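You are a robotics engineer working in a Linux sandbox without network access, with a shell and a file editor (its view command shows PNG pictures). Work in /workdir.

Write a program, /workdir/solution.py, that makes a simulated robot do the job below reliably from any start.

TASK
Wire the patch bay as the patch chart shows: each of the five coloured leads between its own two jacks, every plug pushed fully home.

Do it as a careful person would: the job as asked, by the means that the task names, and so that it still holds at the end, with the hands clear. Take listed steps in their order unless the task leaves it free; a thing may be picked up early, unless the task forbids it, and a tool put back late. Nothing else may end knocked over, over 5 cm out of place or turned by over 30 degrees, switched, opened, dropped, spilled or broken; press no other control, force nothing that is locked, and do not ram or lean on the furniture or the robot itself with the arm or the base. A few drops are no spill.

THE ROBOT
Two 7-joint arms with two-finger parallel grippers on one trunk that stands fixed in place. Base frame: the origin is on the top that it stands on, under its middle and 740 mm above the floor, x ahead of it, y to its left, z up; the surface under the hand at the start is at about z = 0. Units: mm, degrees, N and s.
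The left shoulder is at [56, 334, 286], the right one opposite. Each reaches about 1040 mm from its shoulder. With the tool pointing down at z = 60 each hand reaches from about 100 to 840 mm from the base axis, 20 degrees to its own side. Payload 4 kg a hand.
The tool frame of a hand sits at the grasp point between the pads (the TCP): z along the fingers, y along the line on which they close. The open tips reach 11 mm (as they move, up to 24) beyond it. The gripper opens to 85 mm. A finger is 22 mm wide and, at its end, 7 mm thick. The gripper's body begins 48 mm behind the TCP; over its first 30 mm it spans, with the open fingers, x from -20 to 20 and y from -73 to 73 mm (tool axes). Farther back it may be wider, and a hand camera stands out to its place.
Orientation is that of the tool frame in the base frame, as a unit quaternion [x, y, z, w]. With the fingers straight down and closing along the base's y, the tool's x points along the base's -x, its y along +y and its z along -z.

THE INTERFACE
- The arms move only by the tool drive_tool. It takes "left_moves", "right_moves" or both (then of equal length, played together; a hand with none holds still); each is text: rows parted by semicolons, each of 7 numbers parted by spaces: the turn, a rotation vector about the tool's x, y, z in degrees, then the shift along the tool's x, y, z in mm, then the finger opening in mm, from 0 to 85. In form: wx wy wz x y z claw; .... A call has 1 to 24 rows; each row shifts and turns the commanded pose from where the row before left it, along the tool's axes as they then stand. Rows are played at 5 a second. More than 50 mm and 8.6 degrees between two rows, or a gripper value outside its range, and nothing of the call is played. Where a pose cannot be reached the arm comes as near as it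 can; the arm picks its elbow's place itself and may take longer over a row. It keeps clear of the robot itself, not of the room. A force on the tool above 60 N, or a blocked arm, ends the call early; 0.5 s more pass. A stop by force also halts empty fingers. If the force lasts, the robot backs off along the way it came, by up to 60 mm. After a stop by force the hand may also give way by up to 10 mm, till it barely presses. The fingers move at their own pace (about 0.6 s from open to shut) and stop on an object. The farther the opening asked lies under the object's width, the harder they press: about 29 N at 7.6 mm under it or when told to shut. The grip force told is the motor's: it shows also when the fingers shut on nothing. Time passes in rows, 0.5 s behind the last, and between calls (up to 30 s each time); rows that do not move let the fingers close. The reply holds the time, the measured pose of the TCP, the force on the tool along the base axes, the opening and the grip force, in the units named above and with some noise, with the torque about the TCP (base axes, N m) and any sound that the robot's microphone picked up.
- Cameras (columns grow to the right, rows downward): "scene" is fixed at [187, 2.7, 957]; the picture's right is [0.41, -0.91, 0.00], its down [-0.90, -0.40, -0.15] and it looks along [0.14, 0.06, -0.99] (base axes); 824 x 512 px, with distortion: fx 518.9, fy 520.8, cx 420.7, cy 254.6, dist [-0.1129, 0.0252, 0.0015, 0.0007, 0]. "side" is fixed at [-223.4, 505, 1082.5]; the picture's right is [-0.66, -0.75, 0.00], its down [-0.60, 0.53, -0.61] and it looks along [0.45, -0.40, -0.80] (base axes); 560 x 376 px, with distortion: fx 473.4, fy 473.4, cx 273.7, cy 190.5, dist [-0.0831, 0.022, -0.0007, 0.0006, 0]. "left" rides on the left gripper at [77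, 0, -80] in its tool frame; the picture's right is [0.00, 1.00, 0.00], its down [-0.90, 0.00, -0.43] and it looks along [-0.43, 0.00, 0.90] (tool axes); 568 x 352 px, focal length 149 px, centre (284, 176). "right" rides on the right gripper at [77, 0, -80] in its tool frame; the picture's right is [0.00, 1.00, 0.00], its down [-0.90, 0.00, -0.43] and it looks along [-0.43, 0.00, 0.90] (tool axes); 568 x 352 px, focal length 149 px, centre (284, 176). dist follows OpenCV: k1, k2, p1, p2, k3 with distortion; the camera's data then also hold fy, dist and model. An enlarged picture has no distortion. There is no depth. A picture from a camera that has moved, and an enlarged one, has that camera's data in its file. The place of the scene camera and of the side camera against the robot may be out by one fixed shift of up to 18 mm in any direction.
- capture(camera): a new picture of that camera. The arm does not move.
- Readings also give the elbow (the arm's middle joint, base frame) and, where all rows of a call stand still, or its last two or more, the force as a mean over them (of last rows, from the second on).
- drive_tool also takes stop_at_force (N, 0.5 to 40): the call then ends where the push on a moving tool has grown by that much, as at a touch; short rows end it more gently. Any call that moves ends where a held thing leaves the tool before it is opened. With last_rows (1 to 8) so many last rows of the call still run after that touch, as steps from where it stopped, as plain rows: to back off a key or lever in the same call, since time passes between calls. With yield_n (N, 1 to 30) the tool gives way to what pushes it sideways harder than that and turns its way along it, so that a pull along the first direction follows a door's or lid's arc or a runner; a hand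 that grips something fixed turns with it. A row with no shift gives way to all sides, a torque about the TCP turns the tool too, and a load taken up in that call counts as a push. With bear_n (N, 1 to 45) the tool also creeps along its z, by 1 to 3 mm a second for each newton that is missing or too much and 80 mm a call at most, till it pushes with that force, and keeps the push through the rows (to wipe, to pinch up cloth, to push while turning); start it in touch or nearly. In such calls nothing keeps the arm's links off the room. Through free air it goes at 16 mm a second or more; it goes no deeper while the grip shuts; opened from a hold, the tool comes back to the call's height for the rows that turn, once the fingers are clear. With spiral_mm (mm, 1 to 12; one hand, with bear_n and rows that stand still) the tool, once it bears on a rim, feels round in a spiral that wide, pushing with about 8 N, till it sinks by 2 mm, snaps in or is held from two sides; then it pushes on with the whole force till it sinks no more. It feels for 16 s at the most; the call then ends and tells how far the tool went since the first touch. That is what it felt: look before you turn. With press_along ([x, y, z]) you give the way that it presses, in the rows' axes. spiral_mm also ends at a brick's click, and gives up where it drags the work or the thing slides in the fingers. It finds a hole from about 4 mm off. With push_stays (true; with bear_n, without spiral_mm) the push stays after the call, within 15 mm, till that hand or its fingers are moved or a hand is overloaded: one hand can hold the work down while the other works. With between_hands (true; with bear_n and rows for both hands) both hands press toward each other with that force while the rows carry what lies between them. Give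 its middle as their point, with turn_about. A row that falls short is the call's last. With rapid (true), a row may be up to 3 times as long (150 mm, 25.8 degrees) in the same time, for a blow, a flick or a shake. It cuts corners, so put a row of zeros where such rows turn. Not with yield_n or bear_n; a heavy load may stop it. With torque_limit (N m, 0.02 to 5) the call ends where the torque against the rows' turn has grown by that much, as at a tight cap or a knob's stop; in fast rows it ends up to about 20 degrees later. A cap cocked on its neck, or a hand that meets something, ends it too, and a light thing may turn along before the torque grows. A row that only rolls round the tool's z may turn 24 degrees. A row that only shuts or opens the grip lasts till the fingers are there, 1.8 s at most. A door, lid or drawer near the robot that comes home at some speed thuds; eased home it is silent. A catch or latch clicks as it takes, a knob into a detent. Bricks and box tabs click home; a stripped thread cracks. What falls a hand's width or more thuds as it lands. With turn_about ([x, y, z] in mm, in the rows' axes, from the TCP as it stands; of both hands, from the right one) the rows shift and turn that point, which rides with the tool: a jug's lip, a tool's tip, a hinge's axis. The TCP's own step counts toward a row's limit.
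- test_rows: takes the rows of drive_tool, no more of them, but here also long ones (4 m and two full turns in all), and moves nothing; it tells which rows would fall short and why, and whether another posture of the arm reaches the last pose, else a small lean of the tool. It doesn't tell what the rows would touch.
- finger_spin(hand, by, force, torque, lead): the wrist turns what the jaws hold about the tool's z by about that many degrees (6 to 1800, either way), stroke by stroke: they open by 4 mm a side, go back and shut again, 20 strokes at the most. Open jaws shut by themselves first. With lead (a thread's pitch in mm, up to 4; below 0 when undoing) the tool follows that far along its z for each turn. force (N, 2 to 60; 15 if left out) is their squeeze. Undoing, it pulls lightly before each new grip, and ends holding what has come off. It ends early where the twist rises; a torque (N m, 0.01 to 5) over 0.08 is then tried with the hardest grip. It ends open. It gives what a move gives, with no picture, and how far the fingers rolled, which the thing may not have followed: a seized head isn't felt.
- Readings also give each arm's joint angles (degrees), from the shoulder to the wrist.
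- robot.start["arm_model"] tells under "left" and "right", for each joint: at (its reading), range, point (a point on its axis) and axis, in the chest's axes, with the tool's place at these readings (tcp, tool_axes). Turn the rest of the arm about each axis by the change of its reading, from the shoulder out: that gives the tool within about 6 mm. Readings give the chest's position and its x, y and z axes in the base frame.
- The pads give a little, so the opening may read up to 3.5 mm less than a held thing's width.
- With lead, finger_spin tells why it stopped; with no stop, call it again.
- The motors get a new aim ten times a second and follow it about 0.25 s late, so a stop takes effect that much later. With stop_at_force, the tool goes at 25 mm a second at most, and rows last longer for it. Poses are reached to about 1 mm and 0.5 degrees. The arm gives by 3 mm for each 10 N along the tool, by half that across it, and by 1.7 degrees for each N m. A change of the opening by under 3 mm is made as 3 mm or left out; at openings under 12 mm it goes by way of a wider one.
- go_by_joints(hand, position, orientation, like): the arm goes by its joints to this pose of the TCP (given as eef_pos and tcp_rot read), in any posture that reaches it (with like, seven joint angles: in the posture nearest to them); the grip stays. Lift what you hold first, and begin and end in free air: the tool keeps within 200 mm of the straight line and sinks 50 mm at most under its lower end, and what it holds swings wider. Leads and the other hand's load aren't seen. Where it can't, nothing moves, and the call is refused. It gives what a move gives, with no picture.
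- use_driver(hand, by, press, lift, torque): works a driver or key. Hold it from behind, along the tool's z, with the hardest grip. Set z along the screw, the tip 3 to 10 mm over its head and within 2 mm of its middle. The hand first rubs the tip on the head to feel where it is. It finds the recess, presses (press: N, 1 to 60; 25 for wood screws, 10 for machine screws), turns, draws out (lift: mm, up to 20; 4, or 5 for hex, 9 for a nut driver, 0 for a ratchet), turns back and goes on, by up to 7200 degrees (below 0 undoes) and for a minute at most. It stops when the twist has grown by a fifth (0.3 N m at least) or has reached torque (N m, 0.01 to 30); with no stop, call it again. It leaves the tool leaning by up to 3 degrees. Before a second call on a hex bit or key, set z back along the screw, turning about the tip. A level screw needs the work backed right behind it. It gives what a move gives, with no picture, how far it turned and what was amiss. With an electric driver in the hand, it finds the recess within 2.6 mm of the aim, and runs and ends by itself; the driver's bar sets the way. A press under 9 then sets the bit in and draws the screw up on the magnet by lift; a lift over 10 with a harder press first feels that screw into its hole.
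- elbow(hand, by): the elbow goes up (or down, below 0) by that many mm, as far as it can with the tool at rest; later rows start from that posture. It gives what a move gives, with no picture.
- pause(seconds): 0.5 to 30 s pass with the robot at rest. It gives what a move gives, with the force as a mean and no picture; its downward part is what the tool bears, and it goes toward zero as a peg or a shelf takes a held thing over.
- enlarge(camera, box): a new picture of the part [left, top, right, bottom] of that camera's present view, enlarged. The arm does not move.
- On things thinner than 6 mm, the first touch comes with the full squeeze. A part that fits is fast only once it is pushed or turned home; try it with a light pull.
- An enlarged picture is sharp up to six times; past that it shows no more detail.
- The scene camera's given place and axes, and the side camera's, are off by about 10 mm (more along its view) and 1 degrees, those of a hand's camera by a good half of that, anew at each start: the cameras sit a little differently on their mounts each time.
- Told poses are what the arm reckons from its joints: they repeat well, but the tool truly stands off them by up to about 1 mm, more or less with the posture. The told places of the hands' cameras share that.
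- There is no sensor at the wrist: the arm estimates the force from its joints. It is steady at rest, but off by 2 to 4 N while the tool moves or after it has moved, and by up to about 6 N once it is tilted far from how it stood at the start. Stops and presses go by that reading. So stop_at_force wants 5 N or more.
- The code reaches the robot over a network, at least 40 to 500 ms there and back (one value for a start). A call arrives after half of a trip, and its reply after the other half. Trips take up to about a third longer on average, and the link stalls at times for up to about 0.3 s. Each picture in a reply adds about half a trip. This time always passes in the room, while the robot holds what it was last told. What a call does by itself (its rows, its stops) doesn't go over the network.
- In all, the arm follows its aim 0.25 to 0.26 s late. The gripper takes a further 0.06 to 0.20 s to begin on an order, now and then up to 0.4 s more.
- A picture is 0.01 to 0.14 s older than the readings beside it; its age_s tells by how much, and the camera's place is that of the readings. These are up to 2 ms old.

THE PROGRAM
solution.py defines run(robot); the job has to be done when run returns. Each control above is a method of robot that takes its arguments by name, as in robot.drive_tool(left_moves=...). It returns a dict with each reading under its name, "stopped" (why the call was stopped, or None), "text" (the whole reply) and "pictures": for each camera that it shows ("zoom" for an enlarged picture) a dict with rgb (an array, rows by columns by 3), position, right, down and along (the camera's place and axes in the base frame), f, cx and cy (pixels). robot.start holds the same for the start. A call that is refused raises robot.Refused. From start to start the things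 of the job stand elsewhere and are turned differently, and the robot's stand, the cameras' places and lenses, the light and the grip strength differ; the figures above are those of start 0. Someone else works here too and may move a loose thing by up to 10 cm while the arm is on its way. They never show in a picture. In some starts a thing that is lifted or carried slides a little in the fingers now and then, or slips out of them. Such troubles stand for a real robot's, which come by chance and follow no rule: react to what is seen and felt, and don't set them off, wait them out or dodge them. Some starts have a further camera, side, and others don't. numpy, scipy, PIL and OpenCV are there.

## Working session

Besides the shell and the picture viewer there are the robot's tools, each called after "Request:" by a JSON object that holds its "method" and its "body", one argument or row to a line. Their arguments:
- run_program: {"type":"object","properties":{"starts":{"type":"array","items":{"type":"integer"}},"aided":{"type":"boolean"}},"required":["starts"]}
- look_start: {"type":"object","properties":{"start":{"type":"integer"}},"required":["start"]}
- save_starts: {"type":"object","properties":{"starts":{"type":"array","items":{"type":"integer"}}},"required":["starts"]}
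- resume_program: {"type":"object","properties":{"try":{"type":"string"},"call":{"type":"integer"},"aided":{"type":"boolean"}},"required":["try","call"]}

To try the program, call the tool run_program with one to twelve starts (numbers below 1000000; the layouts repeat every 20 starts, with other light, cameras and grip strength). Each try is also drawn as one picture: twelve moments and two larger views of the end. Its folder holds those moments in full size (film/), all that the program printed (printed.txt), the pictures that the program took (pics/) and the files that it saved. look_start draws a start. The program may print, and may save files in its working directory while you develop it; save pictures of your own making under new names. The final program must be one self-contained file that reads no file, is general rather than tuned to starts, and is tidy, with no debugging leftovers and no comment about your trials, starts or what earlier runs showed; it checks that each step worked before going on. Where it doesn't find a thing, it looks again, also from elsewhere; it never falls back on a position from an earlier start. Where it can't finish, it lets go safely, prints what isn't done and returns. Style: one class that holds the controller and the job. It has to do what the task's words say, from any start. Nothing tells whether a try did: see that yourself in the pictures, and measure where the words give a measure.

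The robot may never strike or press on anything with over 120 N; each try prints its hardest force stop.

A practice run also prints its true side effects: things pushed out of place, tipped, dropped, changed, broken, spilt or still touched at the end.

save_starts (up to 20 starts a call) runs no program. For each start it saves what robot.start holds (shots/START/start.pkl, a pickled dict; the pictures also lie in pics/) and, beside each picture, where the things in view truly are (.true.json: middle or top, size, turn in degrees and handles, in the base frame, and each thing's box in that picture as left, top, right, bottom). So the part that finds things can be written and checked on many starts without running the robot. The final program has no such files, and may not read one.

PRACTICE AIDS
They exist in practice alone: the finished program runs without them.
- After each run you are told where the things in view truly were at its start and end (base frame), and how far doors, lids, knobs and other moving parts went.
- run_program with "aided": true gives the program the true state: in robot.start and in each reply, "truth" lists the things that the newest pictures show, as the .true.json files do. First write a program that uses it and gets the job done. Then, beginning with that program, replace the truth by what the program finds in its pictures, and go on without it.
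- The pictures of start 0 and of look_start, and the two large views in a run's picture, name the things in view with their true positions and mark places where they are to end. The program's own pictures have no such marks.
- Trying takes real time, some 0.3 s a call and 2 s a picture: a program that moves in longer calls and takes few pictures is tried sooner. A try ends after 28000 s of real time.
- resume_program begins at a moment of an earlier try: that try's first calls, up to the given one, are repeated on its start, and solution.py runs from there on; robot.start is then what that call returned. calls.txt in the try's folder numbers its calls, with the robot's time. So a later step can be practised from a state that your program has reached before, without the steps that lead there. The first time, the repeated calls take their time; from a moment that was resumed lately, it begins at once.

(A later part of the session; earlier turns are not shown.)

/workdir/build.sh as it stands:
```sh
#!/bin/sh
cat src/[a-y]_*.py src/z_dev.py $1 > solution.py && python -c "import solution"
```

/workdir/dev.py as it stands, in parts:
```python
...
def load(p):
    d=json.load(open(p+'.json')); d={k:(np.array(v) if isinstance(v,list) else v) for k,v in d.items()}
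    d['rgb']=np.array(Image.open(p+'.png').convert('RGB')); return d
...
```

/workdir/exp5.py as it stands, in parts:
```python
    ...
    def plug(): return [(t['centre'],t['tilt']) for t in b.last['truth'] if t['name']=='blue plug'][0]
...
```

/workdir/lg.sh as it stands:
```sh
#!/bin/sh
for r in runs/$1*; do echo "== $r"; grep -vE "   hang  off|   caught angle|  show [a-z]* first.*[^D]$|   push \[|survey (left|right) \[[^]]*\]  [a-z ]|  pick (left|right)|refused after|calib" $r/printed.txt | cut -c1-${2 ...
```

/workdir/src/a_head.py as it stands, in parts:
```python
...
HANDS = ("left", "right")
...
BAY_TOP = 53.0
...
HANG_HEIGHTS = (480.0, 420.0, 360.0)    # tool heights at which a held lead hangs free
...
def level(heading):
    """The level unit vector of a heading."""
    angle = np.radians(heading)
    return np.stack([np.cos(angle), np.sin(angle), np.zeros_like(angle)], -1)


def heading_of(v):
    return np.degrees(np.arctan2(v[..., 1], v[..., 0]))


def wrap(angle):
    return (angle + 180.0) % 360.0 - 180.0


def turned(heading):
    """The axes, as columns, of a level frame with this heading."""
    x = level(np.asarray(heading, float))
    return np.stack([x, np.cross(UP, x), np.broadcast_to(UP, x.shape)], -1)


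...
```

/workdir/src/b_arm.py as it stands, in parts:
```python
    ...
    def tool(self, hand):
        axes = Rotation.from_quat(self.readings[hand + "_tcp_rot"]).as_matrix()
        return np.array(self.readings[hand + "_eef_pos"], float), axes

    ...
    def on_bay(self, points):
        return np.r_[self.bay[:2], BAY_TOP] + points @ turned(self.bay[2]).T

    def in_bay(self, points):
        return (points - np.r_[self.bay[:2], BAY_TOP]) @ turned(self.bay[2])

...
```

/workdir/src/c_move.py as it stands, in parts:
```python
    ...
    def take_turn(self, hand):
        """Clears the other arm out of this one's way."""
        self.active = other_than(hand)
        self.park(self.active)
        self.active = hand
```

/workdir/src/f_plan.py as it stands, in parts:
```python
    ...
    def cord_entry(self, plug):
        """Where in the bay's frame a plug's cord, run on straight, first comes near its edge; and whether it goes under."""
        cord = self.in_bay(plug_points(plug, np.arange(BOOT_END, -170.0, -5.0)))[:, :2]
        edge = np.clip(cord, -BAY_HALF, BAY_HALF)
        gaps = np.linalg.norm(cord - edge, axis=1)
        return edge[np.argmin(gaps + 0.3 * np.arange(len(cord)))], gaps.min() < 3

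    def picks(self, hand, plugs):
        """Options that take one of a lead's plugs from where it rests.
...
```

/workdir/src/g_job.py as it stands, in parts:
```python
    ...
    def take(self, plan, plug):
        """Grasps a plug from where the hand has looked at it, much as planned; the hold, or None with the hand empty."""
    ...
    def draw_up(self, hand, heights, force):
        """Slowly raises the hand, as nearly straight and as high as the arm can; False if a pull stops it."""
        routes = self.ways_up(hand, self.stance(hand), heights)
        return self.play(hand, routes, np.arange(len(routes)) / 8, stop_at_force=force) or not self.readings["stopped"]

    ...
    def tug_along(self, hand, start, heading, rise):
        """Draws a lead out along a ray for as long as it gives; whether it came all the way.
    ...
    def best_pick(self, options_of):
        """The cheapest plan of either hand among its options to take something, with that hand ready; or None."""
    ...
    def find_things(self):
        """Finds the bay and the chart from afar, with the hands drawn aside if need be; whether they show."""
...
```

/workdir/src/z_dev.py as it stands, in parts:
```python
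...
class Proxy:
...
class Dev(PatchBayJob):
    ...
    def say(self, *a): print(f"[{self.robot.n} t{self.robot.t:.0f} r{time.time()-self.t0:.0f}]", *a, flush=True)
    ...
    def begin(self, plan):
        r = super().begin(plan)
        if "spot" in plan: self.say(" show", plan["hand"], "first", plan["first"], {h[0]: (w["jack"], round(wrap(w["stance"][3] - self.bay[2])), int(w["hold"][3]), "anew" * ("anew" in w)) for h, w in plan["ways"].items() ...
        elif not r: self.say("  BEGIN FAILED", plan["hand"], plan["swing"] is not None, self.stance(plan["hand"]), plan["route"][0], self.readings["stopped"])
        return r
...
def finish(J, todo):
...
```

View /workdir/v/b.png

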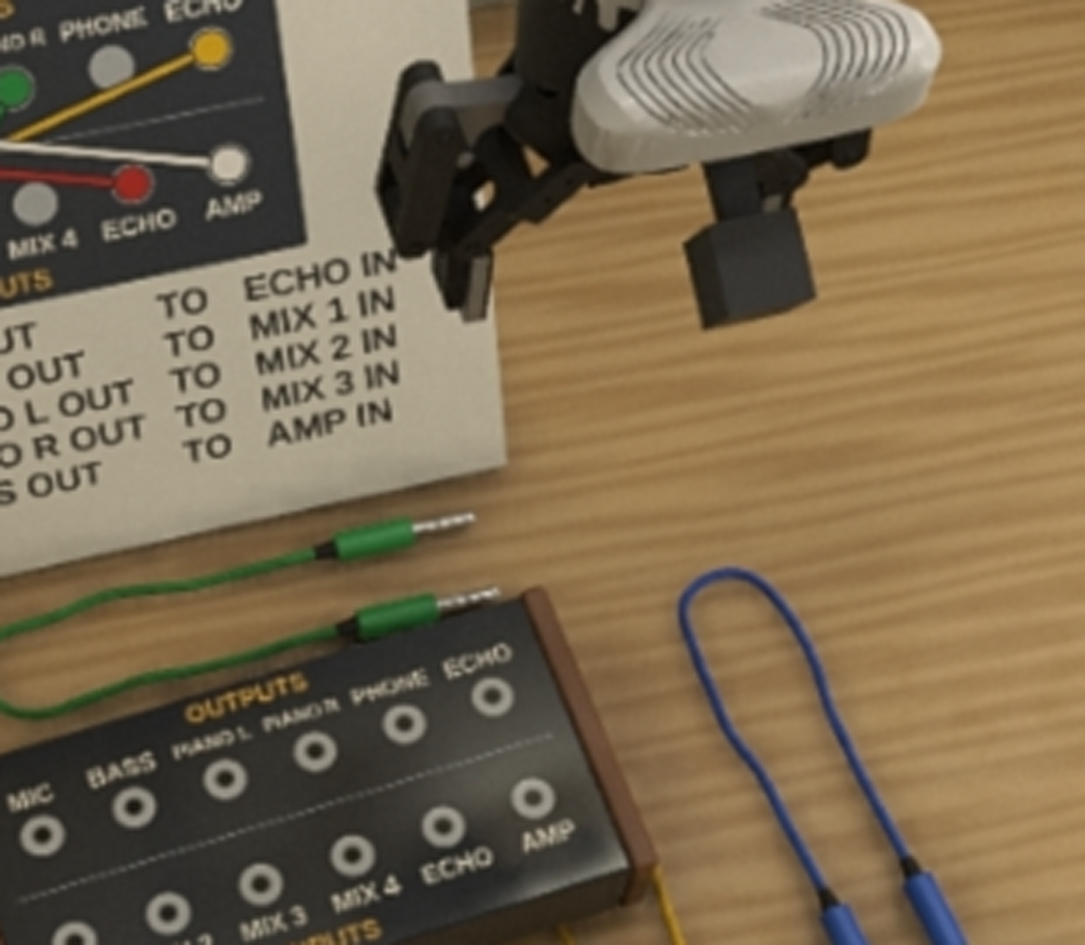

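View /workdir/v/a.png

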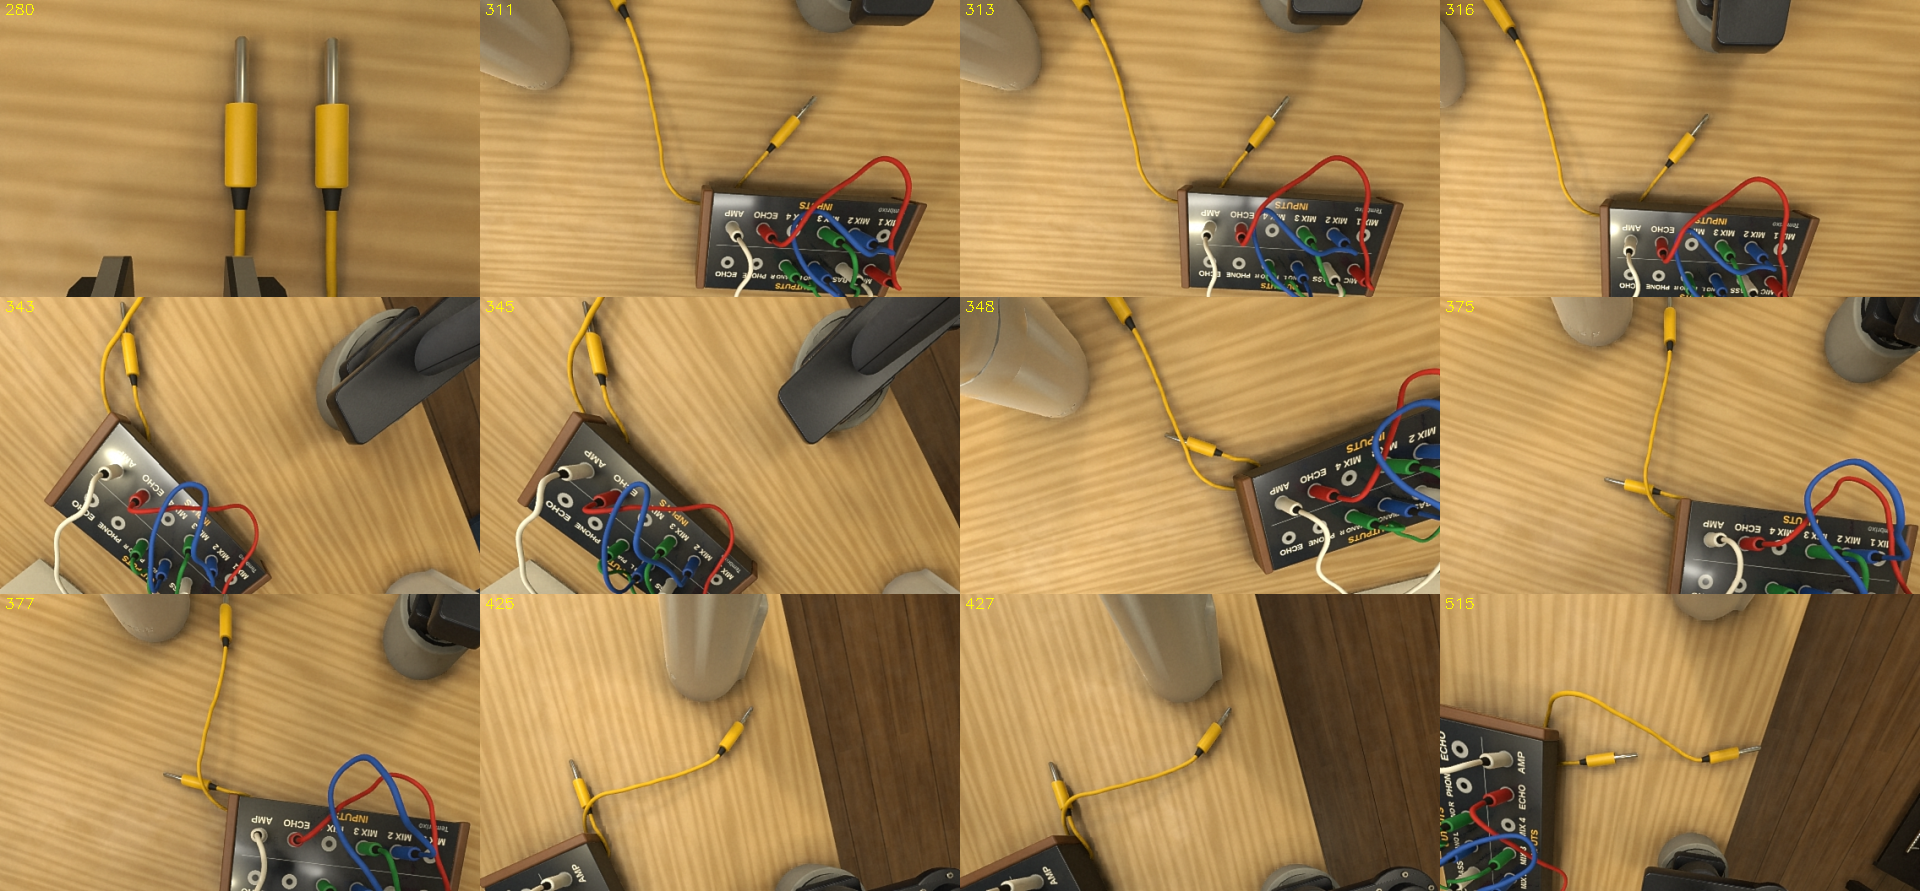

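```bash
cd /workdir && sed -n 283,306p runs/047_start110/calls.txt | cut -c1-260; ./lg.sh 044_start90 200 | grep -A3 "WORK FREE"; grep -h "WORK FREE" runs/04[1-7]*/printed.txt | cut -c1-150 | head -60
```

```text
283 936.8 s enlarge
284 944.8 s drive_tool
285 946.5 s drive_tool
286 948.0 s drive_tool
287 955.4 s drive_tool
288 956.7 s drive_tool
289 961.8 s drive_tool
290 965.0 s drive_tool
291 966.9 s drive_tool
292 968.7 s drive_tool
293 971.4 s drive_tool
294 973.4 s drive_tool
295 975.1 s drive_tool
296 977.4 s drive_tool
297 979.3 s drive_tool
298 981.0 s drive_tool
299 983.7 s drive_tool
300 985.4 s drive_tool
301 987.1 s drive_tool
302 991.8 s drive_tool
303 997.5 s drive_tool
304 1002.6 s drive_tool
305 1008.2 s drive_tool
306 1009.7 s drive_tool
[116 t337 r954]   WORK FREE True (array([137. , -63.7]), np.False_) calls 3 [ 327.3 -153.1  268.4]
[119 t344 r973]   LIFT [-2.6 -0.7 22.5 46.6 -0.2] [ 172.8 -296.7  479.9 -112.7   -0.3   44.5] None [1.7, 1.9, -2.0] 14.1
[158 t456 r1183] WIRE yellow
[224 t599 r1493]   WORK FREE True (array([137., -67.]), np.False_) calls 53 [194.1 -72.9 315.4]
[226 t604 r1507]   BAY [-10.1 -27.2  -0.3] [0.07, 0.56] true [] [300.    7.4 -86.6]
[227 t604 r1513]   HOLD NONE [-6.5  0.7  6.5  2.1 -1.5] 0.63 tilt 12.2 true 119 dcentre [-8.4 -0.  10.1]
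[227 t604 r1513]   LIFT [  6.9   0.   18.6 110.    0. ] [ 250.  -164.1  479.5 -102.7   -0.2  -45. ] None [2.4, -2.4, -0.1] 14.1
--
[378 t1049 r2294]   WORK FREE True (array([-137.,   42.]), np.False_) calls 3 [-338.2  104.9  268. ]
[380 t1056 r2312]   BAY [-6.5  6.1  0.4] [0.18, 0.18] true [] [295.1   9.9 -86.6]
[381 t1056 r2318]   LIFT [-0.1  1.9 24.3 55.6 -0.2] [388.5 346.4 479.7  76.    0.3  34.9] None [1.3, 1.9, -1.1] 14.1
[410 t1142 r2462]   WRIGGLE True let_go [(407, 24, 201, 'stop'), (408, 24, 180, ''), (409, 24, 151, ''), (410, 24, 259, '')]
--
[720 t1934 r4073]   WORK FREE True (array([12.7, 67. ]), np.False_) calls 18 [ 51.6 273.3 267.6]
[721 t1937 r4086]   LIFT None [544.6 -84.8 366.  -14.6  -0.7  33. ] stopped in row 2 (right hand): the force on the tool changed by as much as was asked; the commanded pose now lies on the row's line,
[729 t1964 r4143]   BAY [ 92.4 -11.4  46.7] [0.04, 0.34] true [([371.0, -26.0, 27.0], -47.0)] [371.9 -26.7 -47.2]
[729 t1964 r4146] survey right [-5. 18.]  
[416 t1139 r2655]   WORK FREE True (array([ 99.1, -63.7]), np.True_) calls 15 [ 276.1 -177.6  269.2]
[219 t663 r1631]   WORK FREE True (array([-137.,  -67.]), np.False_) calls 1 [-123.9 -158.3  172. ]
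[267 t903 r1939]   WORK FREE True (array([137., -67.]), np.False_) calls 3 [ 290.1 -142.3  197.8]
[355 t1030 r2233]   WORK FREE True (array([135.6, -39.3]), np.True_) calls 43 [334.1  28.4 267.8]
[65 t207 r940]   WORK FREE True (array([54.2, 67. ]), np.False_) calls 3 [186.7 230.7 267.4]
[337 t888 r2126]   WORK FREE True (array([137. , -65.7]), np.False_) calls 38 [190.4 -71.  307.4]
[476 t1334 r2963]   WORK FREE True (array([137., -67.]), np.False_) calls 18 [ 326.4 -159.4  267.6]
[266 t800 r1865]   WORK FREE False (array([137. ,  17.7]), np.False_) calls 9 [346.   45.5 267.6]
[288 t847 r1926]   WORK FREE True (array([137. ,  26.4]), np.False_) calls 3 [343.2  65.4 268.7]
[253 t725 r1824]   WORK FREE True (array([ 86.6, -67. ]), np.True_) calls 9 [ 252.9 -194.   268.1]
[359 t956 r2209]   WORK FREE True (array([136.3,   2.4]), np.True_) calls 39 [346.4   5.3 268.2]
[370 t1075 r2234]   WORK FREE True (array([104.6, -64.4]), np.True_) calls 21 [ 249.9 -154.3  198.3]
[235 t718 r1602]   WORK FREE True (array([-137.,   67.]), np.False_) calls 2 [-209.   102.6   42. ]
[246 t690 r1515]   WORK FREE True (array([-137.,  -67.]), np.False_) calls 1 [-124.7 -156.5  169.1]
[363 t998 r2110]   WORK FREE True (array([ 14. , -63.6]), np.True_) calls 21 [  60.7 -268.5  267. ]
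[371 t941 r2065]   WORK FREE True (array([135.7, -38.5]), np.True_) calls 33 [337.2 -95.6 267.7]
[116 t337 r954]   WORK FREE True (array([137. , -63.7]), np.False_) calls 3 [ 327.3 -153.1  268.4]
[224 t599 r1493]   WORK FREE True (array([137., -67.]), np.False_) calls 53 [194.1 -72.9 315.4]
[378 t1049 r2294]   WORK FREE True (array([-137.,   42.]), np.False_) calls 3 [-338.2  104.9  268. ]
[720 t1934 r4073]   WORK FREE True (array([12.7, 67. ]), np.False_) calls 18 [ 51.6 273.3 267.6]
[376 t1068 r2273]   WORK FREE True (array([137., -67.]), np.False_) calls 18 [ 326.3 -159.6  267.1]
[373 t1149 r2239]   WORK FREE True (array([137. ,  18.5]), np.False_) calls 15 [305.4  40.7 198.3]
[163 t478 r1142]   WORK FREE True (array([-68.8, -64. ]), np.True_) calls 2 [-125.2 -115.7   36.5]
[194 t565 r1361]   WORK FREE True (array([ 24.4, -65.1]), np.True_) calls 12 [  98.5 -261.1  267.5]
[288 t823 r1847]   WORK FREE True (array([ 49.9, -66.8]), np.True_) calls 6 [ 176.2 -235.2  267.6]
[238 t843 r2255]   WORK FREE True (array([-137.,  -67.]), np.False_) calls 4 [-190.7  -79.7  425.7]
[313 t1060 r2739]   WORK FREE True (array([ 18.3, -63. ]), np.True_) calls 22 [  76.3 -265.1  426.9]
[352 t1049 r2703]   WORK FREE True (array([135.6, -37.3]), np.True_) calls 40 [383.1 -39.1 427.7]
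[305 t1008 r2602]   WORK FREE False (array([137., -67.]), np.False_) calls 18 [ 224.  -109.6  216. ]
[338 t1088 r2777]   WORK FREE False (array([ 88.1, -65.9]), np.True_) calls 9 [126.2 -94.4  31.7]
[370 t1163 r2908]   WORK FREE False (array([101. , -64.4]), np.True_) calls 9 [145.4 -91.6  52.3]
[419 t1291 r3063]   WORK FREE False (array([137., -67.]), np.False_) calls 15 [ 205.6 -100.3  143.8]
[448 t1357 r3165]   WORK FREE False (array([134.7, -67. ]), np.True_) calls 9 [176.3 -87.6  29.4]
[509 t1528 r3363]   WORK FREE False (array([103.8, -67. ]), np.False_) calls 13 [ 244.8 -157.6  219.6]
[112 t388 r1295]   WORK FREE True (array([57.5, 67. ]), np.False_) calls 4 [ 73.5 120.2 367.6]
[281 t914 r2380]   WORK FREE True (array([137. ,  19.9]), np.False_) calls 4 [335.7 -92.4 368.8]
[270 t901 r2309]   WORK FREE True (array([-27.1, -62.7]), np.True_) calls 22 [ -40.8 -251.8  426.9]
```

```bash
cd /workdir && for r in runs/03[6-9]* runs/04[1-7]*; do n=$(basename $r); s=${n##*start}; grep -H "WORK FREE" $r/printed.txt | sed "s/.*WORK FREE/$n L$((s%20))/" | cut -c1-130; done; ls x*.py t_*.py
```

```text
036_start53 L13 True (array([137., -67.]), np.False_) calls 18 [ 326.4 -159.8  267.7]
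036_start56 L16 True (array([137. ,  18.7]), np.False_) calls 3 [305.6  40.  197.7]
036_start57 L17 True (array([-31.8, -64.2]), np.True_) calls 21 [-125.6 -253.   267.5]
041_start60 L0 True (array([ 99.1, -63.7]), np.True_) calls 15 [ 276.1 -177.6  269.2]
041_start66 L6 True (array([-137.,  -67.]), np.False_) calls 1 [-123.9 -158.3  172. ]
041_start67 L7 True (array([137., -67.]), np.False_) calls 3 [ 290.1 -142.3  197.8]
041_start68 L8 True (array([135.6, -39.3]), np.True_) calls 43 [334.1  28.4 267.8]
041_start70 L10 True (array([54.2, 67. ]), np.False_) calls 3 [186.7 230.7 267.4]
041_start70 L10 True (array([137. , -65.7]), np.False_) calls 38 [190.4 -71.  307.4]
041_start73 L13 True (array([137., -67.]), np.False_) calls 18 [ 326.4 -159.4  267.6]
041_start76 L16 False (array([137. ,  17.7]), np.False_) calls 9 [346.   45.5 267.6]
041_start76 L16 True (array([137. ,  26.4]), np.False_) calls 3 [343.2  65.4 268.7]
041_start77 L17 True (array([ 86.6, -67. ]), np.True_) calls 9 [ 252.9 -194.   268.1]
041_start77 L17 True (array([136.3,   2.4]), np.True_) calls 39 [346.4   5.3 268.2]
044_start80 L0 True (array([104.6, -64.4]), np.True_) calls 21 [ 249.9 -154.3  198.3]
044_start83 L3 True (array([-137.,   67.]), np.False_) calls 2 [-209.   102.6   42. ]
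044_start86 L6 True (array([-137.,  -67.]), np.False_) calls 1 [-124.7 -156.5  169.1]
044_start86 L6 True (array([ 14. , -63.6]), np.True_) calls 21 [  60.7 -268.5  267. ]
044_start88 L8 True (array([135.7, -38.5]), np.True_) calls 33 [337.2 -95.6 267.7]
044_start90 L10 True (array([137. , -63.7]), np.False_) calls 3 [ 327.3 -153.1  268.4]
044_start90 L10 True (array([137., -67.]), np.False_) calls 53 [194.1 -72.9 315.4]
044_start90 L10 True (array([-137.,   42.]), np.False_) calls 3 [-338.2  104.9  268. ]
044_start90 L10 True (array([12.7, 67. ]), np.False_) calls 18 [ 51.6 273.3 267.6]
044_start93 L13 True (array([137., -67.]), np.False_) calls 18 [ 326.3 -159.6  267.1]
044_start96 L16 True (array([137. ,  18.5]), np.False_) calls 15 [305.4  40.7 198.3]
044_start97 L17 True (array([-68.8, -64. ]), np.True_) calls 2 [-125.2 -115.7   36.5]
044_start97 L17 True (array([ 24.4, -65.1]), np.True_) calls 12 [  98.5 -261.1  267.5]
044_start97 L17 True (array([ 49.9, -66.8]), np.True_) calls 6 [ 176.2 -235.2  267.6]
047_start106 L6 True (array([-137.,  -67.]), np.False_) calls 4 [-190.7  -79.7  425.7]
047_start106 L6 True (array([ 18.3, -63. ]), np.True_) calls 22 [  76.3 -265.1  426.9]
047_start108 L8 True (array([135.6, -37.3]), np.True_) calls 40 [383.1 -39.1 427.7]
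047_start110 L10 False (array([137., -67.]), np.False_) calls 18 [ 224.  -109.6  216. ]
047_start110 L10 False (array([ 88.1, -65.9]), np.True_) calls 9 [126.2 -94.4  31.7]
047_start110 L10 False (array([101. , -64.4]), np.True_) calls 9 [145.4 -91.6  52.3]
047_start110 L10 False (array([137., -67.]), np.False_) calls 15 [ 205.6 -100.3  143.8]
047_start110 L10 False (array([134.7, -67. ]), np.True_) calls 9 [176.3 -87.6  29.4]
047_start110 L10 False (array([103.8, -67. ]), np.False_) calls 13 [ 244.8 -157.6  219.6]
047_start116 L16 True (array([57.5, 67. ]), np.False_) calls 4 [ 73.5 120.2 367.6]
047_start116 L16 True (array([137. ,  19.9]), np.False_) calls 4 [335.7 -92.4 368.8]
047_start117 L17 True (array([-27.1, -62.7]), np.True_) calls 22 [ -40.8 -251.8  426.9]
t_c2.py
t_cal.py
t_cal2.py
t_cal3.py
t_cal4.py
t_col.py
t_cord.py
t_d1.py
t_d2.py
t_dbg.py
t_det.py
t_det2.py
t_f.py
t_f2.py
t_f3.py
t_f4.py
t_f5.py
t_f6.py
t_find.py
t_free.py
t_ft.py
t_h3.py
t_h4.py
t_hang.py
t_hang2.py
t_hold.py
t_hold2.py
t_insp.py
t_insp2.py
t_insp3.py
t_insp4.py
t_jack.py
t_lay.py
t_loop.py
t_pair.py
t_plan.py
t_set.py
t_shape.py
t_stuck.py
t_sw.py
t_trk.py
t_trk2.py
t_trk3.py
t_trk4.py
t_v2.py
t_v3.py
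t_view.py
t_wall.py
t_wall2.py
t_wall3.py
t_z.py
x1.py
x10.py
x2.py
x3.py
x4.py
x5.py
x6.py
x7.py
x8.py
x9.py
```

```bash
cd /workdir && ls -la x*.py; for f in x4.py x5.py x6.py x7.py x8.py; do echo "=== $f"; cat $f | cut -c1-220; done | head -150
```

```text
-rw-r--r-- 1 agent agent 1395 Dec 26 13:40 x1.py
-rw-r--r-- 1 agent agent 1470 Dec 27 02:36 x10.py
-rw-r--r-- 1 agent agent  790 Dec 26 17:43 x2.py
-rw-r--r-- 1 agent agent  195 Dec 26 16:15 x3.py
-rw-r--r-- 1 agent agent 2284 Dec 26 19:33 x4.py
-rw-r--r-- 1 agent agent 2048 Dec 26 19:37 x5.py
-rw-r--r-- 1 agent agent 2071 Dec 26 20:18 x6.py
-rw-r--r-- 1 agent agent  604 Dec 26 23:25 x7.py
-rw-r--r-- 1 agent agent  246 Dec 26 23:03 x8.py
-rw-r--r-- 1 agent agent  462 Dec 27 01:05 x9.py
=== x4.py

WHICH = 0
def run(robot):
    J = Dev(Proxy(robot)); J.t0 = time.time(); J.pics = []; J.states = {}
    def todo():
        J.find_things(); J.mounts = {h: np.zeros(6) for h in HANDS}
        J.wiring = {'green': [3, 8], 'blue': [2, 7], 'red': [0, 10], 'white': [1, 11], 'yellow': [5, 6]}
        J.take_turn("left"); J.take_turn("right")
        def truth():
            r = J.robot.capture(camera="scene"); b, share, _ = J.find_bay(r["pictures"]["scene"], J.bay[:2], (110, 110))
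            return np.r_[b, share], [t for t in r["truth"] if t["name"] == "yellow plug"]
        b0, P = truth()
        P = P if len(P) == 2 else [t for t in robot.start["truth"] if t["name"] == "yellow plug"]
        BB = pickle.load(open("/workdir/bays.pkl", "rb")); J.bay = np.array(min((BB[i] for i in (0, 6, 8, 10, 13, 16, 17)), key=lambda b: np.linalg.norm(b - J.bay)), float); print(J.bay, b0)
        plugs = []
        for t in P:
            h = max((t["yaw"] + 90, t["yaw"] - 90), key=lambda h: -(level(h) @ turned(J.bay[2]))[1])
            plugs.append(np.r_[np.array(t["centre"]) - 10 * level(h), h, 0])
        plugs.sort(key=lambda p: J.in_bay(p[:3])[0]); plug = plugs[WHICH]; J.loose["yellow"] = plugs
        plan = J.best_pick([plug]); hand = J.active
        J.begin(plan); J.move(hand, plan["route"][:2]); print("hold", J.take(plan, plug))
        ray = J.in_bay(plug_points(plug, -np.arange(30.0, 190.0, 5)))[:, :2]
        out = np.linalg.norm(np.maximum(np.abs(ray) - BAY_HALF, 0), axis=1)
        k = np.argmin(out + np.arange(len(ray)) * 0.3); entry = J.on_bay(np.r_[ray[k], 0]); print("entry", ray[k], out[k])
        here = J.stance(hand); old = b0[:3]
        def top(z): return np.r_[entry[:2] + 12 * level(plug[3])[:2], z, here[3], 0, here[5]]
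        print(J.play(hand, [[shifted(here, 50 * UP), top(z)] for z in (110, 130, 160)], range(3), stop_at_force=15))
        for z in range(150, 481, 40):
            ok = J.play(hand, [[top(z)], [np.r_[top(z)[:5], 0]], [np.r_[top(z)[:5], -45]]], range(3), stop_at_force=18)
            b, P = truth()
            J.say(z, ok, J.readings[hand + "_contact_force"], round(J.readings[hand + "_opening"]), b[:3] - old if len(b) else None, b[3:], [J.in_bay(np.array(t["centre"])).round().tolist() for t in P])
    finish(J, todo)
=== x5.py

WHICH = 1
def run(robot):
    J = Dev(Proxy(robot)); J.t0 = time.time(); J.pics = []; J.states = {}
    def todo():
        J.find_things(); J.mounts = {h: np.zeros(6) for h in HANDS}
        J.wiring = {'green': [3, 8], 'blue': [2, 7], 'red': [0, 10], 'white': [1, 11], 'yellow': [5, 6]}
        J.take_turn("left"); J.take_turn("right")
        def truth():
            r = J.robot.capture(camera="scene"); b, share, _ = J.find_bay(r["pictures"]["scene"], J.bay[:2], (110, 110))
            return np.r_[b, share], [t for t in r["truth"] if t["name"] == "yellow plug"]
        b0, P = truth()
        P = P if len(P) == 2 else [t for t in robot.start["truth"] if t["name"] == "yellow plug"]
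        BB = pickle.load(open("/workdir/bays.pkl", "rb")); J.bay = np.array(min((BB[i] for i in (8, 10, 13, 16, 17)), key=lambda b: np.linalg.norm(b - J.bay)), float); print(J.bay, b0)
        plugs = []
        for t in P:
            h = max((t["yaw"] + 90, t["yaw"] - 90), key=lambda h: -(level(h) @ turned(J.bay[2]))[1])
            plugs.append(np.r_[np.array(t["centre"]) - 10 * level(h), h, 0])
        plugs.sort(key=lambda p: J.in_bay(p[:3])[0]); plug = plugs[WHICH]; J.loose["yellow"] = plugs
        plan = J.best_pick([plug]); hand = J.active
        J.begin(plan); J.move(hand, plan["route"][:2]); print("hold", J.take(plan, plug))
        here = J.stance(hand); old = b0[:3]
        def show(tag, ok):
            b, P = truth()
            J.say(tag, ok, J.readings[hand + "_contact_force"], round(J.readings[hand + "_opening"]), b[:3] - old, b[3:], [J.in_bay(np.array(t["centre"])).round().tolist() for t in P])
        def at(x, y, z): return [[np.r_[J.on_bay(np.array([x, y, z - 53.0])), here[3] + t, 0, sl]] for t in (40, 0, 80) for sl in (20, 0)]
        J.move(hand, [shifted(here, 45 * UP)]); show("up", 1)
        for x in range(180, 461, 35):
            ok = J.play(hand, at(x, -130, 70), range(6), stop_at_force=12); show(x, ok)
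            if np.linalg.norm(J.readings[hand + "_contact_force"]) > 11: break
    finish(J, todo)
=== x6.py

import os
def run(robot):
    J = Dev(Proxy(robot)); J.t0 = time.time(); J.pics = []; J.states = {}
    def todo():
        J.find_things(); J.mounts = {h: np.zeros(6) for h in HANDS}
        J.wiring = {'green': [3, 8], 'blue': [2, 7], 'red': [0, 10], 'white': [1, 11], 'yellow': [5, 6]}
        J.take_turn("left"); J.take_turn("right")
        def truth():
            r = J.robot.capture(camera="scene"); b, share = J.bay, 0
            return np.r_[b, share], [t for t in r["truth"] if t["name"] == "yellow plug"]
        b0, P = truth()
        P = P if len(P) == 2 else [t for t in robot.start["truth"] if t["name"] == "yellow plug"]
        BB = pickle.load(open("/workdir/bays.pkl", "rb"))
        def yel(i): return np.mean([t["centre"] for t in json.load(open(f"/workdir/shots/{i}/pics/000_scene.true.json"))["things"] if t["name"] == "yellow plug"], 0)
        import json
        lay = min((0, 6, 8, 10, 13, 16, 17), key=lambda i: np.linalg.norm(yel(i) - np.mean([t["centre"] for t in P], 0)))
        J.bay = np.array(BB[lay], float); print(lay, J.bay, b0)
        plugs = []
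        for t in P:
            h = max((t["yaw"] + 90, t["yaw"] - 90), key=lambda h: -(level(h) @ turned(J.bay[2]))[1])
            plugs.append(np.r_[np.array(t["centre"]) - 10 * level(h), h, 0])
        plugs.sort(key=lambda p: J.in_bay(p[:3])[0] * WHICH); plug = plugs[0]; J.loose["yellow"] = plugs
        plan = J.best_pick([plug]); hand = J.active
        J.begin(plan); J.move(hand, plan["route"][:2]); print("hold", J.take(plan, plug))
        move = J.move
        def logged(hand, stances, *a, **k):
            ok = move(hand, stances, *a, **k); b, P = truth()
            J.say(k.get("stop_at_force"), ok, J.in_bay(J.tool(hand)[0]).round() + [0, 0, 53], (np.array(J.readings[hand + "_contact_force"]) @ turned(J.bay[2])), round(J.readings[hand + "_opening"]), [J.in_bay(np.array(t
            return ok
        J.move = logged
        print("lift", PatchBayJob.lift(J, hand, plug))
    finish(J, todo)
WHICH = -1
=== x7.py


def run(robot):
    J = resumed(robot, "036_start44", 299)
    J.openings = {"left": GAP, "right": 0.0}; J.parked = set(); J.active = "left"; J.colour = "red"; J.seated[0] = "red"
    old = J.drive
    def drive(hand, rows, **g):
        r = old(hand, rows, **g); print(J.robot.n, J.stance(hand), J.force(hand), J.readings["stopped"]); return r
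    J.drive = drive
    def todo():
        print(J.stance("left"), J.stance("right"), J.bay)
        J.let_go("left")
        print([t["centre"] for t in J.ask("capture", camera="left").get("truth", []) if "bay" in t["name"]], J.heard)
    finish(J, todo)
=== x8.py


def run(robot):
    J = resumed(robot, "036_start57", 269)
    J.openings = {"left": GAP, "right": GAP}; J.places = 7
    def todo():
        for k in range(3):
            if not J.is_wired("yellow"): J.wire("yellow", 0.0)
    finish(J, todo)
```

```bash
cd /workdir && cat > x11.py <<'E'


import json
def run(robot):
    J = Dev(Proxy(robot)); J.t0 = time.time(); J.pics = []; J.states = {}
    def todo():
        J.find_things(); J.mounts = {h: np.zeros(6) for h in HANDS}; J.colour = "yellow"
        J.wiring = {'green': [3, 8], 'blue': [2, 7], 'red': [0, 10], 'white': [1, 11], 'yellow': [5, 6]}
        J.take_turn("left"); J.take_turn("right")
        def truth():
            r = J.robot.capture(camera="scene")
            return [(t["centre"], t["yaw"], t.get("tilt")) for t in r["truth"] if t["name"] == "patch bay"], [t for t in r["truth"] if t["name"] == "yellow plug"]
        b0, P = truth()
        P = P if len(P) == 2 else [t for t in robot.start["truth"] if t["name"] == "yellow plug"]
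        BB = pickle.load(open("/workdir/bays.pkl", "rb"))
        def yel(i): return np.mean([t["centre"] for t in json.load(open(f"/workdir/shots/{i}/pics/000_scene.true.json"))["things"] if t["name"] == "yellow plug"], 0)
        lay = min((0, 6, 8, 10, 13, 16, 17), key=lambda i: np.linalg.norm(yel(i) - np.mean([t["centre"] for t in P], 0)))
        J.bay = np.array(BB[lay], float); print(lay, J.bay, b0)
        plugs = []
        for t in P:
            h = max((t["yaw"] + 90, t["yaw"] - 90), key=lambda h: level(h) @ (np.array(t["centre"]) - np.r_[J.bay[:2], 0]))
            plugs.append(np.r_[np.array(t["centre"]) - 10 * level(h), h, 0])
        J.loose["yellow"] = plugs
        print([(J.in_bay(p[:3]), wrap(p[3] - J.bay[2]), J.cord_entry(p)) for p in plugs])
        plan = J.best_pick(lambda hand: J.picks(hand, plugs)); hand = J.active; plug = plan["plug"]
        J.begin(plan); J.move(hand, plan["route"][:2]); print("hold", J.take(plan, plug), J.readings[hand + "_finger_force"])
        move = J.move
        def logged(hand, stances, *a, **k):
            ok = move(hand, stances, *a, **k); b, P = truth()
            J.say(k.get("stop_at_force"), ok, J.in_bay(J.tool(hand)[0]).round() + [0, 0, 53], (np.array(J.readings[hand + "_contact_force"]) @ turned(J.bay[2])), round(J.readings[hand + "_opening"]), b, [(J.in_bay(np.array(t["centre"])) + [0, 0, 53]).round().tolist() for t in P])
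            return ok
        J.move = logged
        J.draw_up(hand, (330.0, 280.0), 6)
        entry, _ = J.cord_entry(plug)
        aside = np.sign(wrap(heading_of(entry) - heading_of(J.in_bay(plug[:3])[:2] - entry)))
        print(entry, aside)
        for turn, rise in EXP:
            heading = J.bay[2] + heading_of(entry) + aside * turn
            print("TUG", turn, rise)
            if J.tug_along(hand, J.on_bay(np.r_[entry, -BAY_TOP]) + 25 * level(heading), heading, rise): break
        print(J.draw_up(hand, HANG_HEIGHTS, 10))
    finish(J, todo)
EXP = ((30, 25.0), (75, 25.0), (75, 55.0))
E
./build.sh x11.py
```

```text
(no output)
```

Request:
{"method": "run_program", "body": {
  "starts": [110,108],
  "aided": true
}}

```text
start 110: the program ran to its end; ended at 107 s after 55 calls; force stops 0; side effects: pb yellow lead b is still touched; picture: runs/048_start110/film.png
truly, at the start (base frame, mm): red patch lead middle [408.0, 343.0, 3.0]; red plug middle [287.0, 359.0, 7.0], turned -88.0 degrees; red plug middle [288.0, 319.0, 7.0], turned -88.0 degrees; yellow patch lead middle [273.0, -88.0, 3.0]; yellow plug middle [152.0, -74.0, 7.0], turned -87.0 degrees; yellow plug middle [154.0, -114.0, 7.0], turned -87.0 degrees; blue patch lead middle [324.0, -189.0, 3.0]; blue plug middle [203.0, -182.0, 7.0], turned -84.0 degrees; blue plug middle [207.0, -222.0, 7.0], turned -84.0 degrees; green patch lead middle [431.0, 74.0, 3.0]; green plug middle [411.0, -47.0, 7.0], turned 0.0 degrees; green plug middle [451.0, -47.0, 7.0], turned 0.0 degrees; white patch lead middle [427.0, 240.0, 3.0]; white plug middle [324.0, 264.0, 7.0], turned -94.0 degrees; white plug middle [320.0, 224.0, 7.0], turned -94.0 degrees; patch chart middle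 [573.0, 102.0, 133.0], turned -90.0 degrees
truly, at the end (base frame, mm): red patch lead middle [408.0, 343.0, 3.0]; red plug middle [287.0, 359.0, 7.0], turned -88.0 degrees; red plug middle [288.0, 319.0, 7.0], turned -88.0 degrees; yellow patch lead middle [290.0, -260.0, 58.0]; yellow plug middle [217.0, -109.0, 8.0], turned -131.0 degrees; yellow plug middle [273.0, -426.0, 168.0], turned -4.0 degrees; blue patch lead middle [327.0, -240.0, 3.0]; blue plug middle [213.0, -204.0, 7.0], turned -105.0 degrees; blue plug middle [208.0, -221.0, 7.0], turned -104.0 degrees; green patch lead middle [431.0, 74.0, 3.0]; green plug middle [411.0, -47.0, 7.0], turned 0.0 degrees; green plug middle [451.0, -47.0, 7.0], turned 0.0 degrees; white patch lead middle [427.0, 240.0, 3.0]; white plug middle [324.0, 264.0, 7.0], turned -94.0 degrees; white plug middle [320.0, 224.0, 7.0], turned -94.0 degrees; patch bay middle [316.0, -71.0, 27.0], turned -75.0 degrees
14.0, 31.0, 27.0], -84.0, 0)] [[91.0, -159.0, 7.0], [361.0, -61.0, 78.0]]
[23 t65 r102] 6 False [369. -52. 107.] [-4.2  5.4  0.1] 14 [([314.0, 31.0, 27.0], -84.0, 0)] [[90.0, -159.0, 7.0], [391.0, -55.0, 90.0]]
[25 t68 r110] 16 True [392. -49. 118.] [-11.4   4.9  -3.4] 14 [([315.0, 13.0, 27.0], -82.0, 0)] [[83.0, -143.0, 7.0], [414.0, -52.0, 101.0]]
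[27 t70 r117] None True [357. -54.  99.] [-0.3  3.5  2.5] 14 [([315.0, 13.0, 27.0], -82.0, 0)] [[83.0, -143.0, 7.0], [379.0, -58.0, 83.0]]
[29 t73 r125] 6 False [390. -48. 113.] [-3.6  4.6  0.9] 14 [([315.0, 13.0, 27.0], -82.0, 0)] [[83.0, -143.0, 7.0], [411.0, -51.0, 96.0]]
[31 t76 r132] 16 True [412. -45. 124.] [-11.5   3.9  -3.1] 14 [([316.0, -4.0, 27.0], -79.0, 0)] [[83.0, -125.0, 7.0], [435.0, -48.0, 107.0]]
[33 t78 r139] None True [378. -51. 106.] [0.3 3.9 1.9] 14 [([316.0, -4.0, 27.0], -79.0, 0)] [[84.0, -125.0, 7.0], [400.0, -54.0, 89.0]]
[35 t81 r147] 6 False [410. -44. 119.] [-3.6  4.3  0.5] 14 [([316.0, -4.0, 27.0], -79.0, 0)] [[83.0, -125.0, 7.0], [433.0, -48.0, 103.0]]
[37 t83 r154] 16 True [433. -43. 131.] [-10.    4.6  -2.4] 14 [([316.0, -27.0, 27.0], -77.0, 0)] [[96.0, -112.0, 7.0], [456.0, -46.0, 114.0]]
[39 t85 r158] None True [397. -47. 113.] [-1.3  3.5  1.2] 14 [([316.0, -27.0, 27.0], -78.0, 0)] [[97.0, -113.0, 7.0], [420.0, -50.0, 97.0]]
[41 t88 r165] 6 False [432. -42. 128.] [-5.4  3.9 -1. ] 14 [([316.0, -27.0, 27.0], -78.0, 0)] [[96.0, -112.0, 7.0], [454.0, -45.0, 112.0]]
[43 t91 r172] 16 True [455. -39. 140.] [-12.5   4.5  -5.5] 14 [([316.0, -48.0, 27.0], -76.0, 0)] [[118.0, -106.0, 7.0], [476.0, -42.0, 124.0]]
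[45 t93 r176] None True [419. -44. 122.] [-0.5  4.2  0.5] 14 [([316.0, -48.0, 27.0], -76.0, 0)] [[118.0, -107.0, 7.0], [442.0, -47.0, 106.0]]
[47 t96 r182] 6 False [451. -40. 137.] [-3.9  3.9 -0.9] 14 [([317.0, -48.0, 27.0], -76.0, 0)] [[118.0, -106.0, 7.0], [473.0, -43.0, 121.0]]
[49 t99 r188] 16 True [475. -37. 147.] [-11.9   3.6  -4.5] 14 [([317.0, -71.0, 27.0], -75.0, 0)] [[140.0, -104.0, 8.0], [496.0, -41.0, 131.0]]
[51 t101 r194] None True [438. -42. 130.] [-0.   4.   1.9] 14 [([317.0, -71.0, 27.0], -75.0, 0)] [[141.0, -105.0, 7.0], [460.0, -45.0, 115.0]]
[53 t103 r198] 6 True [462. -40. 140.] [-1.4  3.2  1.9] 14 [([317.0, -71.0, 27.0], -75.0, 0)] [[140.0, -105.0, 7.0], [483.0, -44.0, 124.0]]
[55 t107 r206] 10 False [445. -69. 188.] [-5.   4.1 -4.4] 14 [([316.0, -71.0, 27.0], -75.0, 0)] [[140.0, -105.0, 8.0], [460.0, -71.0, 168.0]]
False
[55 t107 r206] END seated 0 places 0

start 108: the program ran to its end; ended at 100 s after 66 calls; force stops 0; side effects: pb yellow lead b is still touched; picture: runs/048_start108/film.png
truly, at the start (base frame, mm): red patch lead middle [511.0, 418.0, 3.0]; red plug middle [462.0, 529.0, 7.0], turned -146.0 degrees; red plug middle [428.0, 507.0, 7.0], turned -146.0 degrees; yellow patch lead middle [268.0, 207.0, 3.0]; yellow plug middle [163.0, 269.0, 7.0], turned -111.0 degrees; yellow plug middle [148.0, 232.0, 7.0], turned -112.0 degrees; blue patch lead middle [191.0, 16.0, 3.0]; blue plug middle [138.0, 125.0, 7.0], turned -145.0 degrees; blue plug middle [106.0, 102.0, 7.0], turned -145.0 degrees; green patch lead middle [481.0, 166.0, 3.0]; green plug middle [382.0, 95.0, 7.0], turned -45.0 degrees; green plug middle [410.0, 67.0, 7.0], turned -45.0 degrees; white patch lead middle [418.0, 394.0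, 4.0]; white plug middle [322.0, 430.0, 7.0], turned -126.0 degrees; white plug middle [299.0, 398.0, 7.0], turned -126.0 degrees; patch chart middle [527.0, -20.0, 133.0], turned -131.0 degrees
truly, at the end (base frame, mm): red patch lead middle [511.0, 418.0, 3.0]; red plug middle [462.0, 529.0, 7.0], turned -146.0 degrees; red plug middle [428.0, 507.0, 7.0], turned -146.0 degrees; yellow patch lead middle [175.0, 97.0, 43.0]; yellow plug middle [237.0, 266.0, 7.0], turned -175.0 degrees; yellow plug middle [44.0, -35.0, 130.0], turned -40.0 degrees; blue patch lead middle [191.0, 16.0, 3.0]; blue plug middle [138.0, 125.0, 7.0], turned -144.0 degrees; blue plug middle [106.0, 102.0, 7.0], turned -145.0 degrees; green patch lead middle [481.0, 166.0, 3.0]; green plug middle [382.0, 95.0, 7.0], turned -45.0 degrees; green plug middle [410.0, 67.0, 7.0], turned -45.0 degrees; white patch lead middle [418.0, 394.0, 4.0]; white plug middle [322.0, 430.0, 7.0], turned -126.0 degrees; white plug middle [299.0, 398.0, 7.0], turned -126.0 degrees; patch bay middle [343.0, 207.0, 27.0], turned -130.0 degrees
 27.0], -139.0, 0)] [[145.0, -158.0, 7.0], [308.0, -30.0, 41.0]]
[34 t64 r107] 6 False [324. -26.  79.] [-2.8 -0.8  0.1] 14 [([381.0, 247.0, 27.0], -139.0, 0)] [[145.0, -159.0, 7.0], [347.0, -22.0, 59.0]]
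[36 t66 r114] 16 True [348. -22.  90.] [-8.1 -1.6 -2.2] 14 [([381.0, 247.0, 27.0], -139.0, 0)] [[143.0, -159.0, 7.0], [370.0, -19.0, 71.0]]
[38 t68 r119] None True [311. -28.  72.] [ 0.8 -1.5  1.9] 14 [([381.0, 247.0, 27.0], -139.0, 0)] [[144.0, -158.0, 7.0], [335.0, -25.0, 53.0]]
[40 t71 r126] 6 False [346. -21.  89.] [-0.8 -1.7  0.6] 14 [([381.0, 247.0, 27.0], -139.0, 0)] [[143.0, -158.0, 7.0], [370.0, -19.0, 70.0]]
[42 t73 r132] 16 True [367. -17. 101.] [-13.3  -1.1  -4.5] 14 [([378.0, 237.0, 27.0], -136.0, 0)] [[108.0, -156.0, 7.0], [389.0, -14.0, 83.0]]
[44 t75 r137] None True [334. -24.  82.] [ 0.3 -0.3  1.5] 14 [([378.0, 237.0, 27.0], -136.0, 0)] [[108.0, -156.0, 7.0], [357.0, -21.0, 64.0]]
[46 t78 r143] 6 False [364. -18.  97.] [-3.4 -2.3  0.1] 14 [([378.0, 237.0, 27.0], -136.0, 0)] [[107.0, -157.0, 7.0], [386.0, -15.0, 79.0]]
[48 t80 r149] 16 True [385. -14. 108.] [-12.1  -4.1  -3.9] 14 [([370.0, 229.0, 27.0], -134.0, 0)] [[87.0, -140.0, 7.0], [408.0, -11.0, 90.0]]
[50 t82 r155] None True [351. -19.  89.] [ 0.6 -1.7  0.4] 14 [([370.0, 229.0, 27.0], -134.0, 0)] [[87.0, -140.0, 7.0], [375.0, -16.0, 72.0]]
[52 t85 r160] 6 False [382. -14. 105.] [-3.7 -3.   0.4] 14 [([370.0, 229.0, 27.0], -134.0, 0)] [[87.0, -140.0, 7.0], [405.0, -11.0, 88.0]]
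[54 t87 r165] 16 True [405. -11. 117.] [-10.5  -0.4  -3.9] 14 [([355.0, 217.0, 27.0], -131.0, 0)] [[82.0, -122.0, 7.0], [428.0, -8.0, 100.0]]
[56 t89 r169] None True [369. -17.  98.] [ 0.4 -0.9  0.1] 14 [([355.0, 217.0, 27.0], -132.0, 0)] [[83.0, -123.0, 7.0], [392.0, -14.0, 81.0]]
[58 t92 r174] 6 False [402. -11. 114.] [-4.6 -1.6 -1.5] 14 [([355.0, 217.0, 27.0], -132.0, 0)] [[82.0, -122.0, 7.0], [426.0, -7.0, 97.0]]
[60 t94 r179] 16 True [423.  -8. 126.] [-13.2  -0.9  -5.4] 14 [([344.0, 207.0, 27.0], -130.0, 0)] [[91.0, -108.0, 7.0], [445.0, -4.0, 109.0]]
[62 t96 r183] None True [390. -13. 107.] [ 0.5 -1.9  0.7] 14 [([344.0, 207.0, 27.0], -130.0, 0)] [[91.0, -109.0, 7.0], [413.0, -10.0, 91.0]]
[64 t98 r187] 6 True [420.  -8. 123.] [-3.6 -2.8  0.1] 14 [([344.0, 207.0, 27.0], -130.0, 0)] [[91.0, -108.0, 7.0], [442.0, -5.0, 106.0]]
[66 t100 r194] 10 False [413.  -8. 147.] [-6.  -1.2 -0.7] 14 [([343.0, 207.0, 27.0], -130.0, 0)] [[91.0, -107.0, 7.0], [434.0, -5.0, 130.0]]
False
[66 t100 r194] END seated 0 places 0
```

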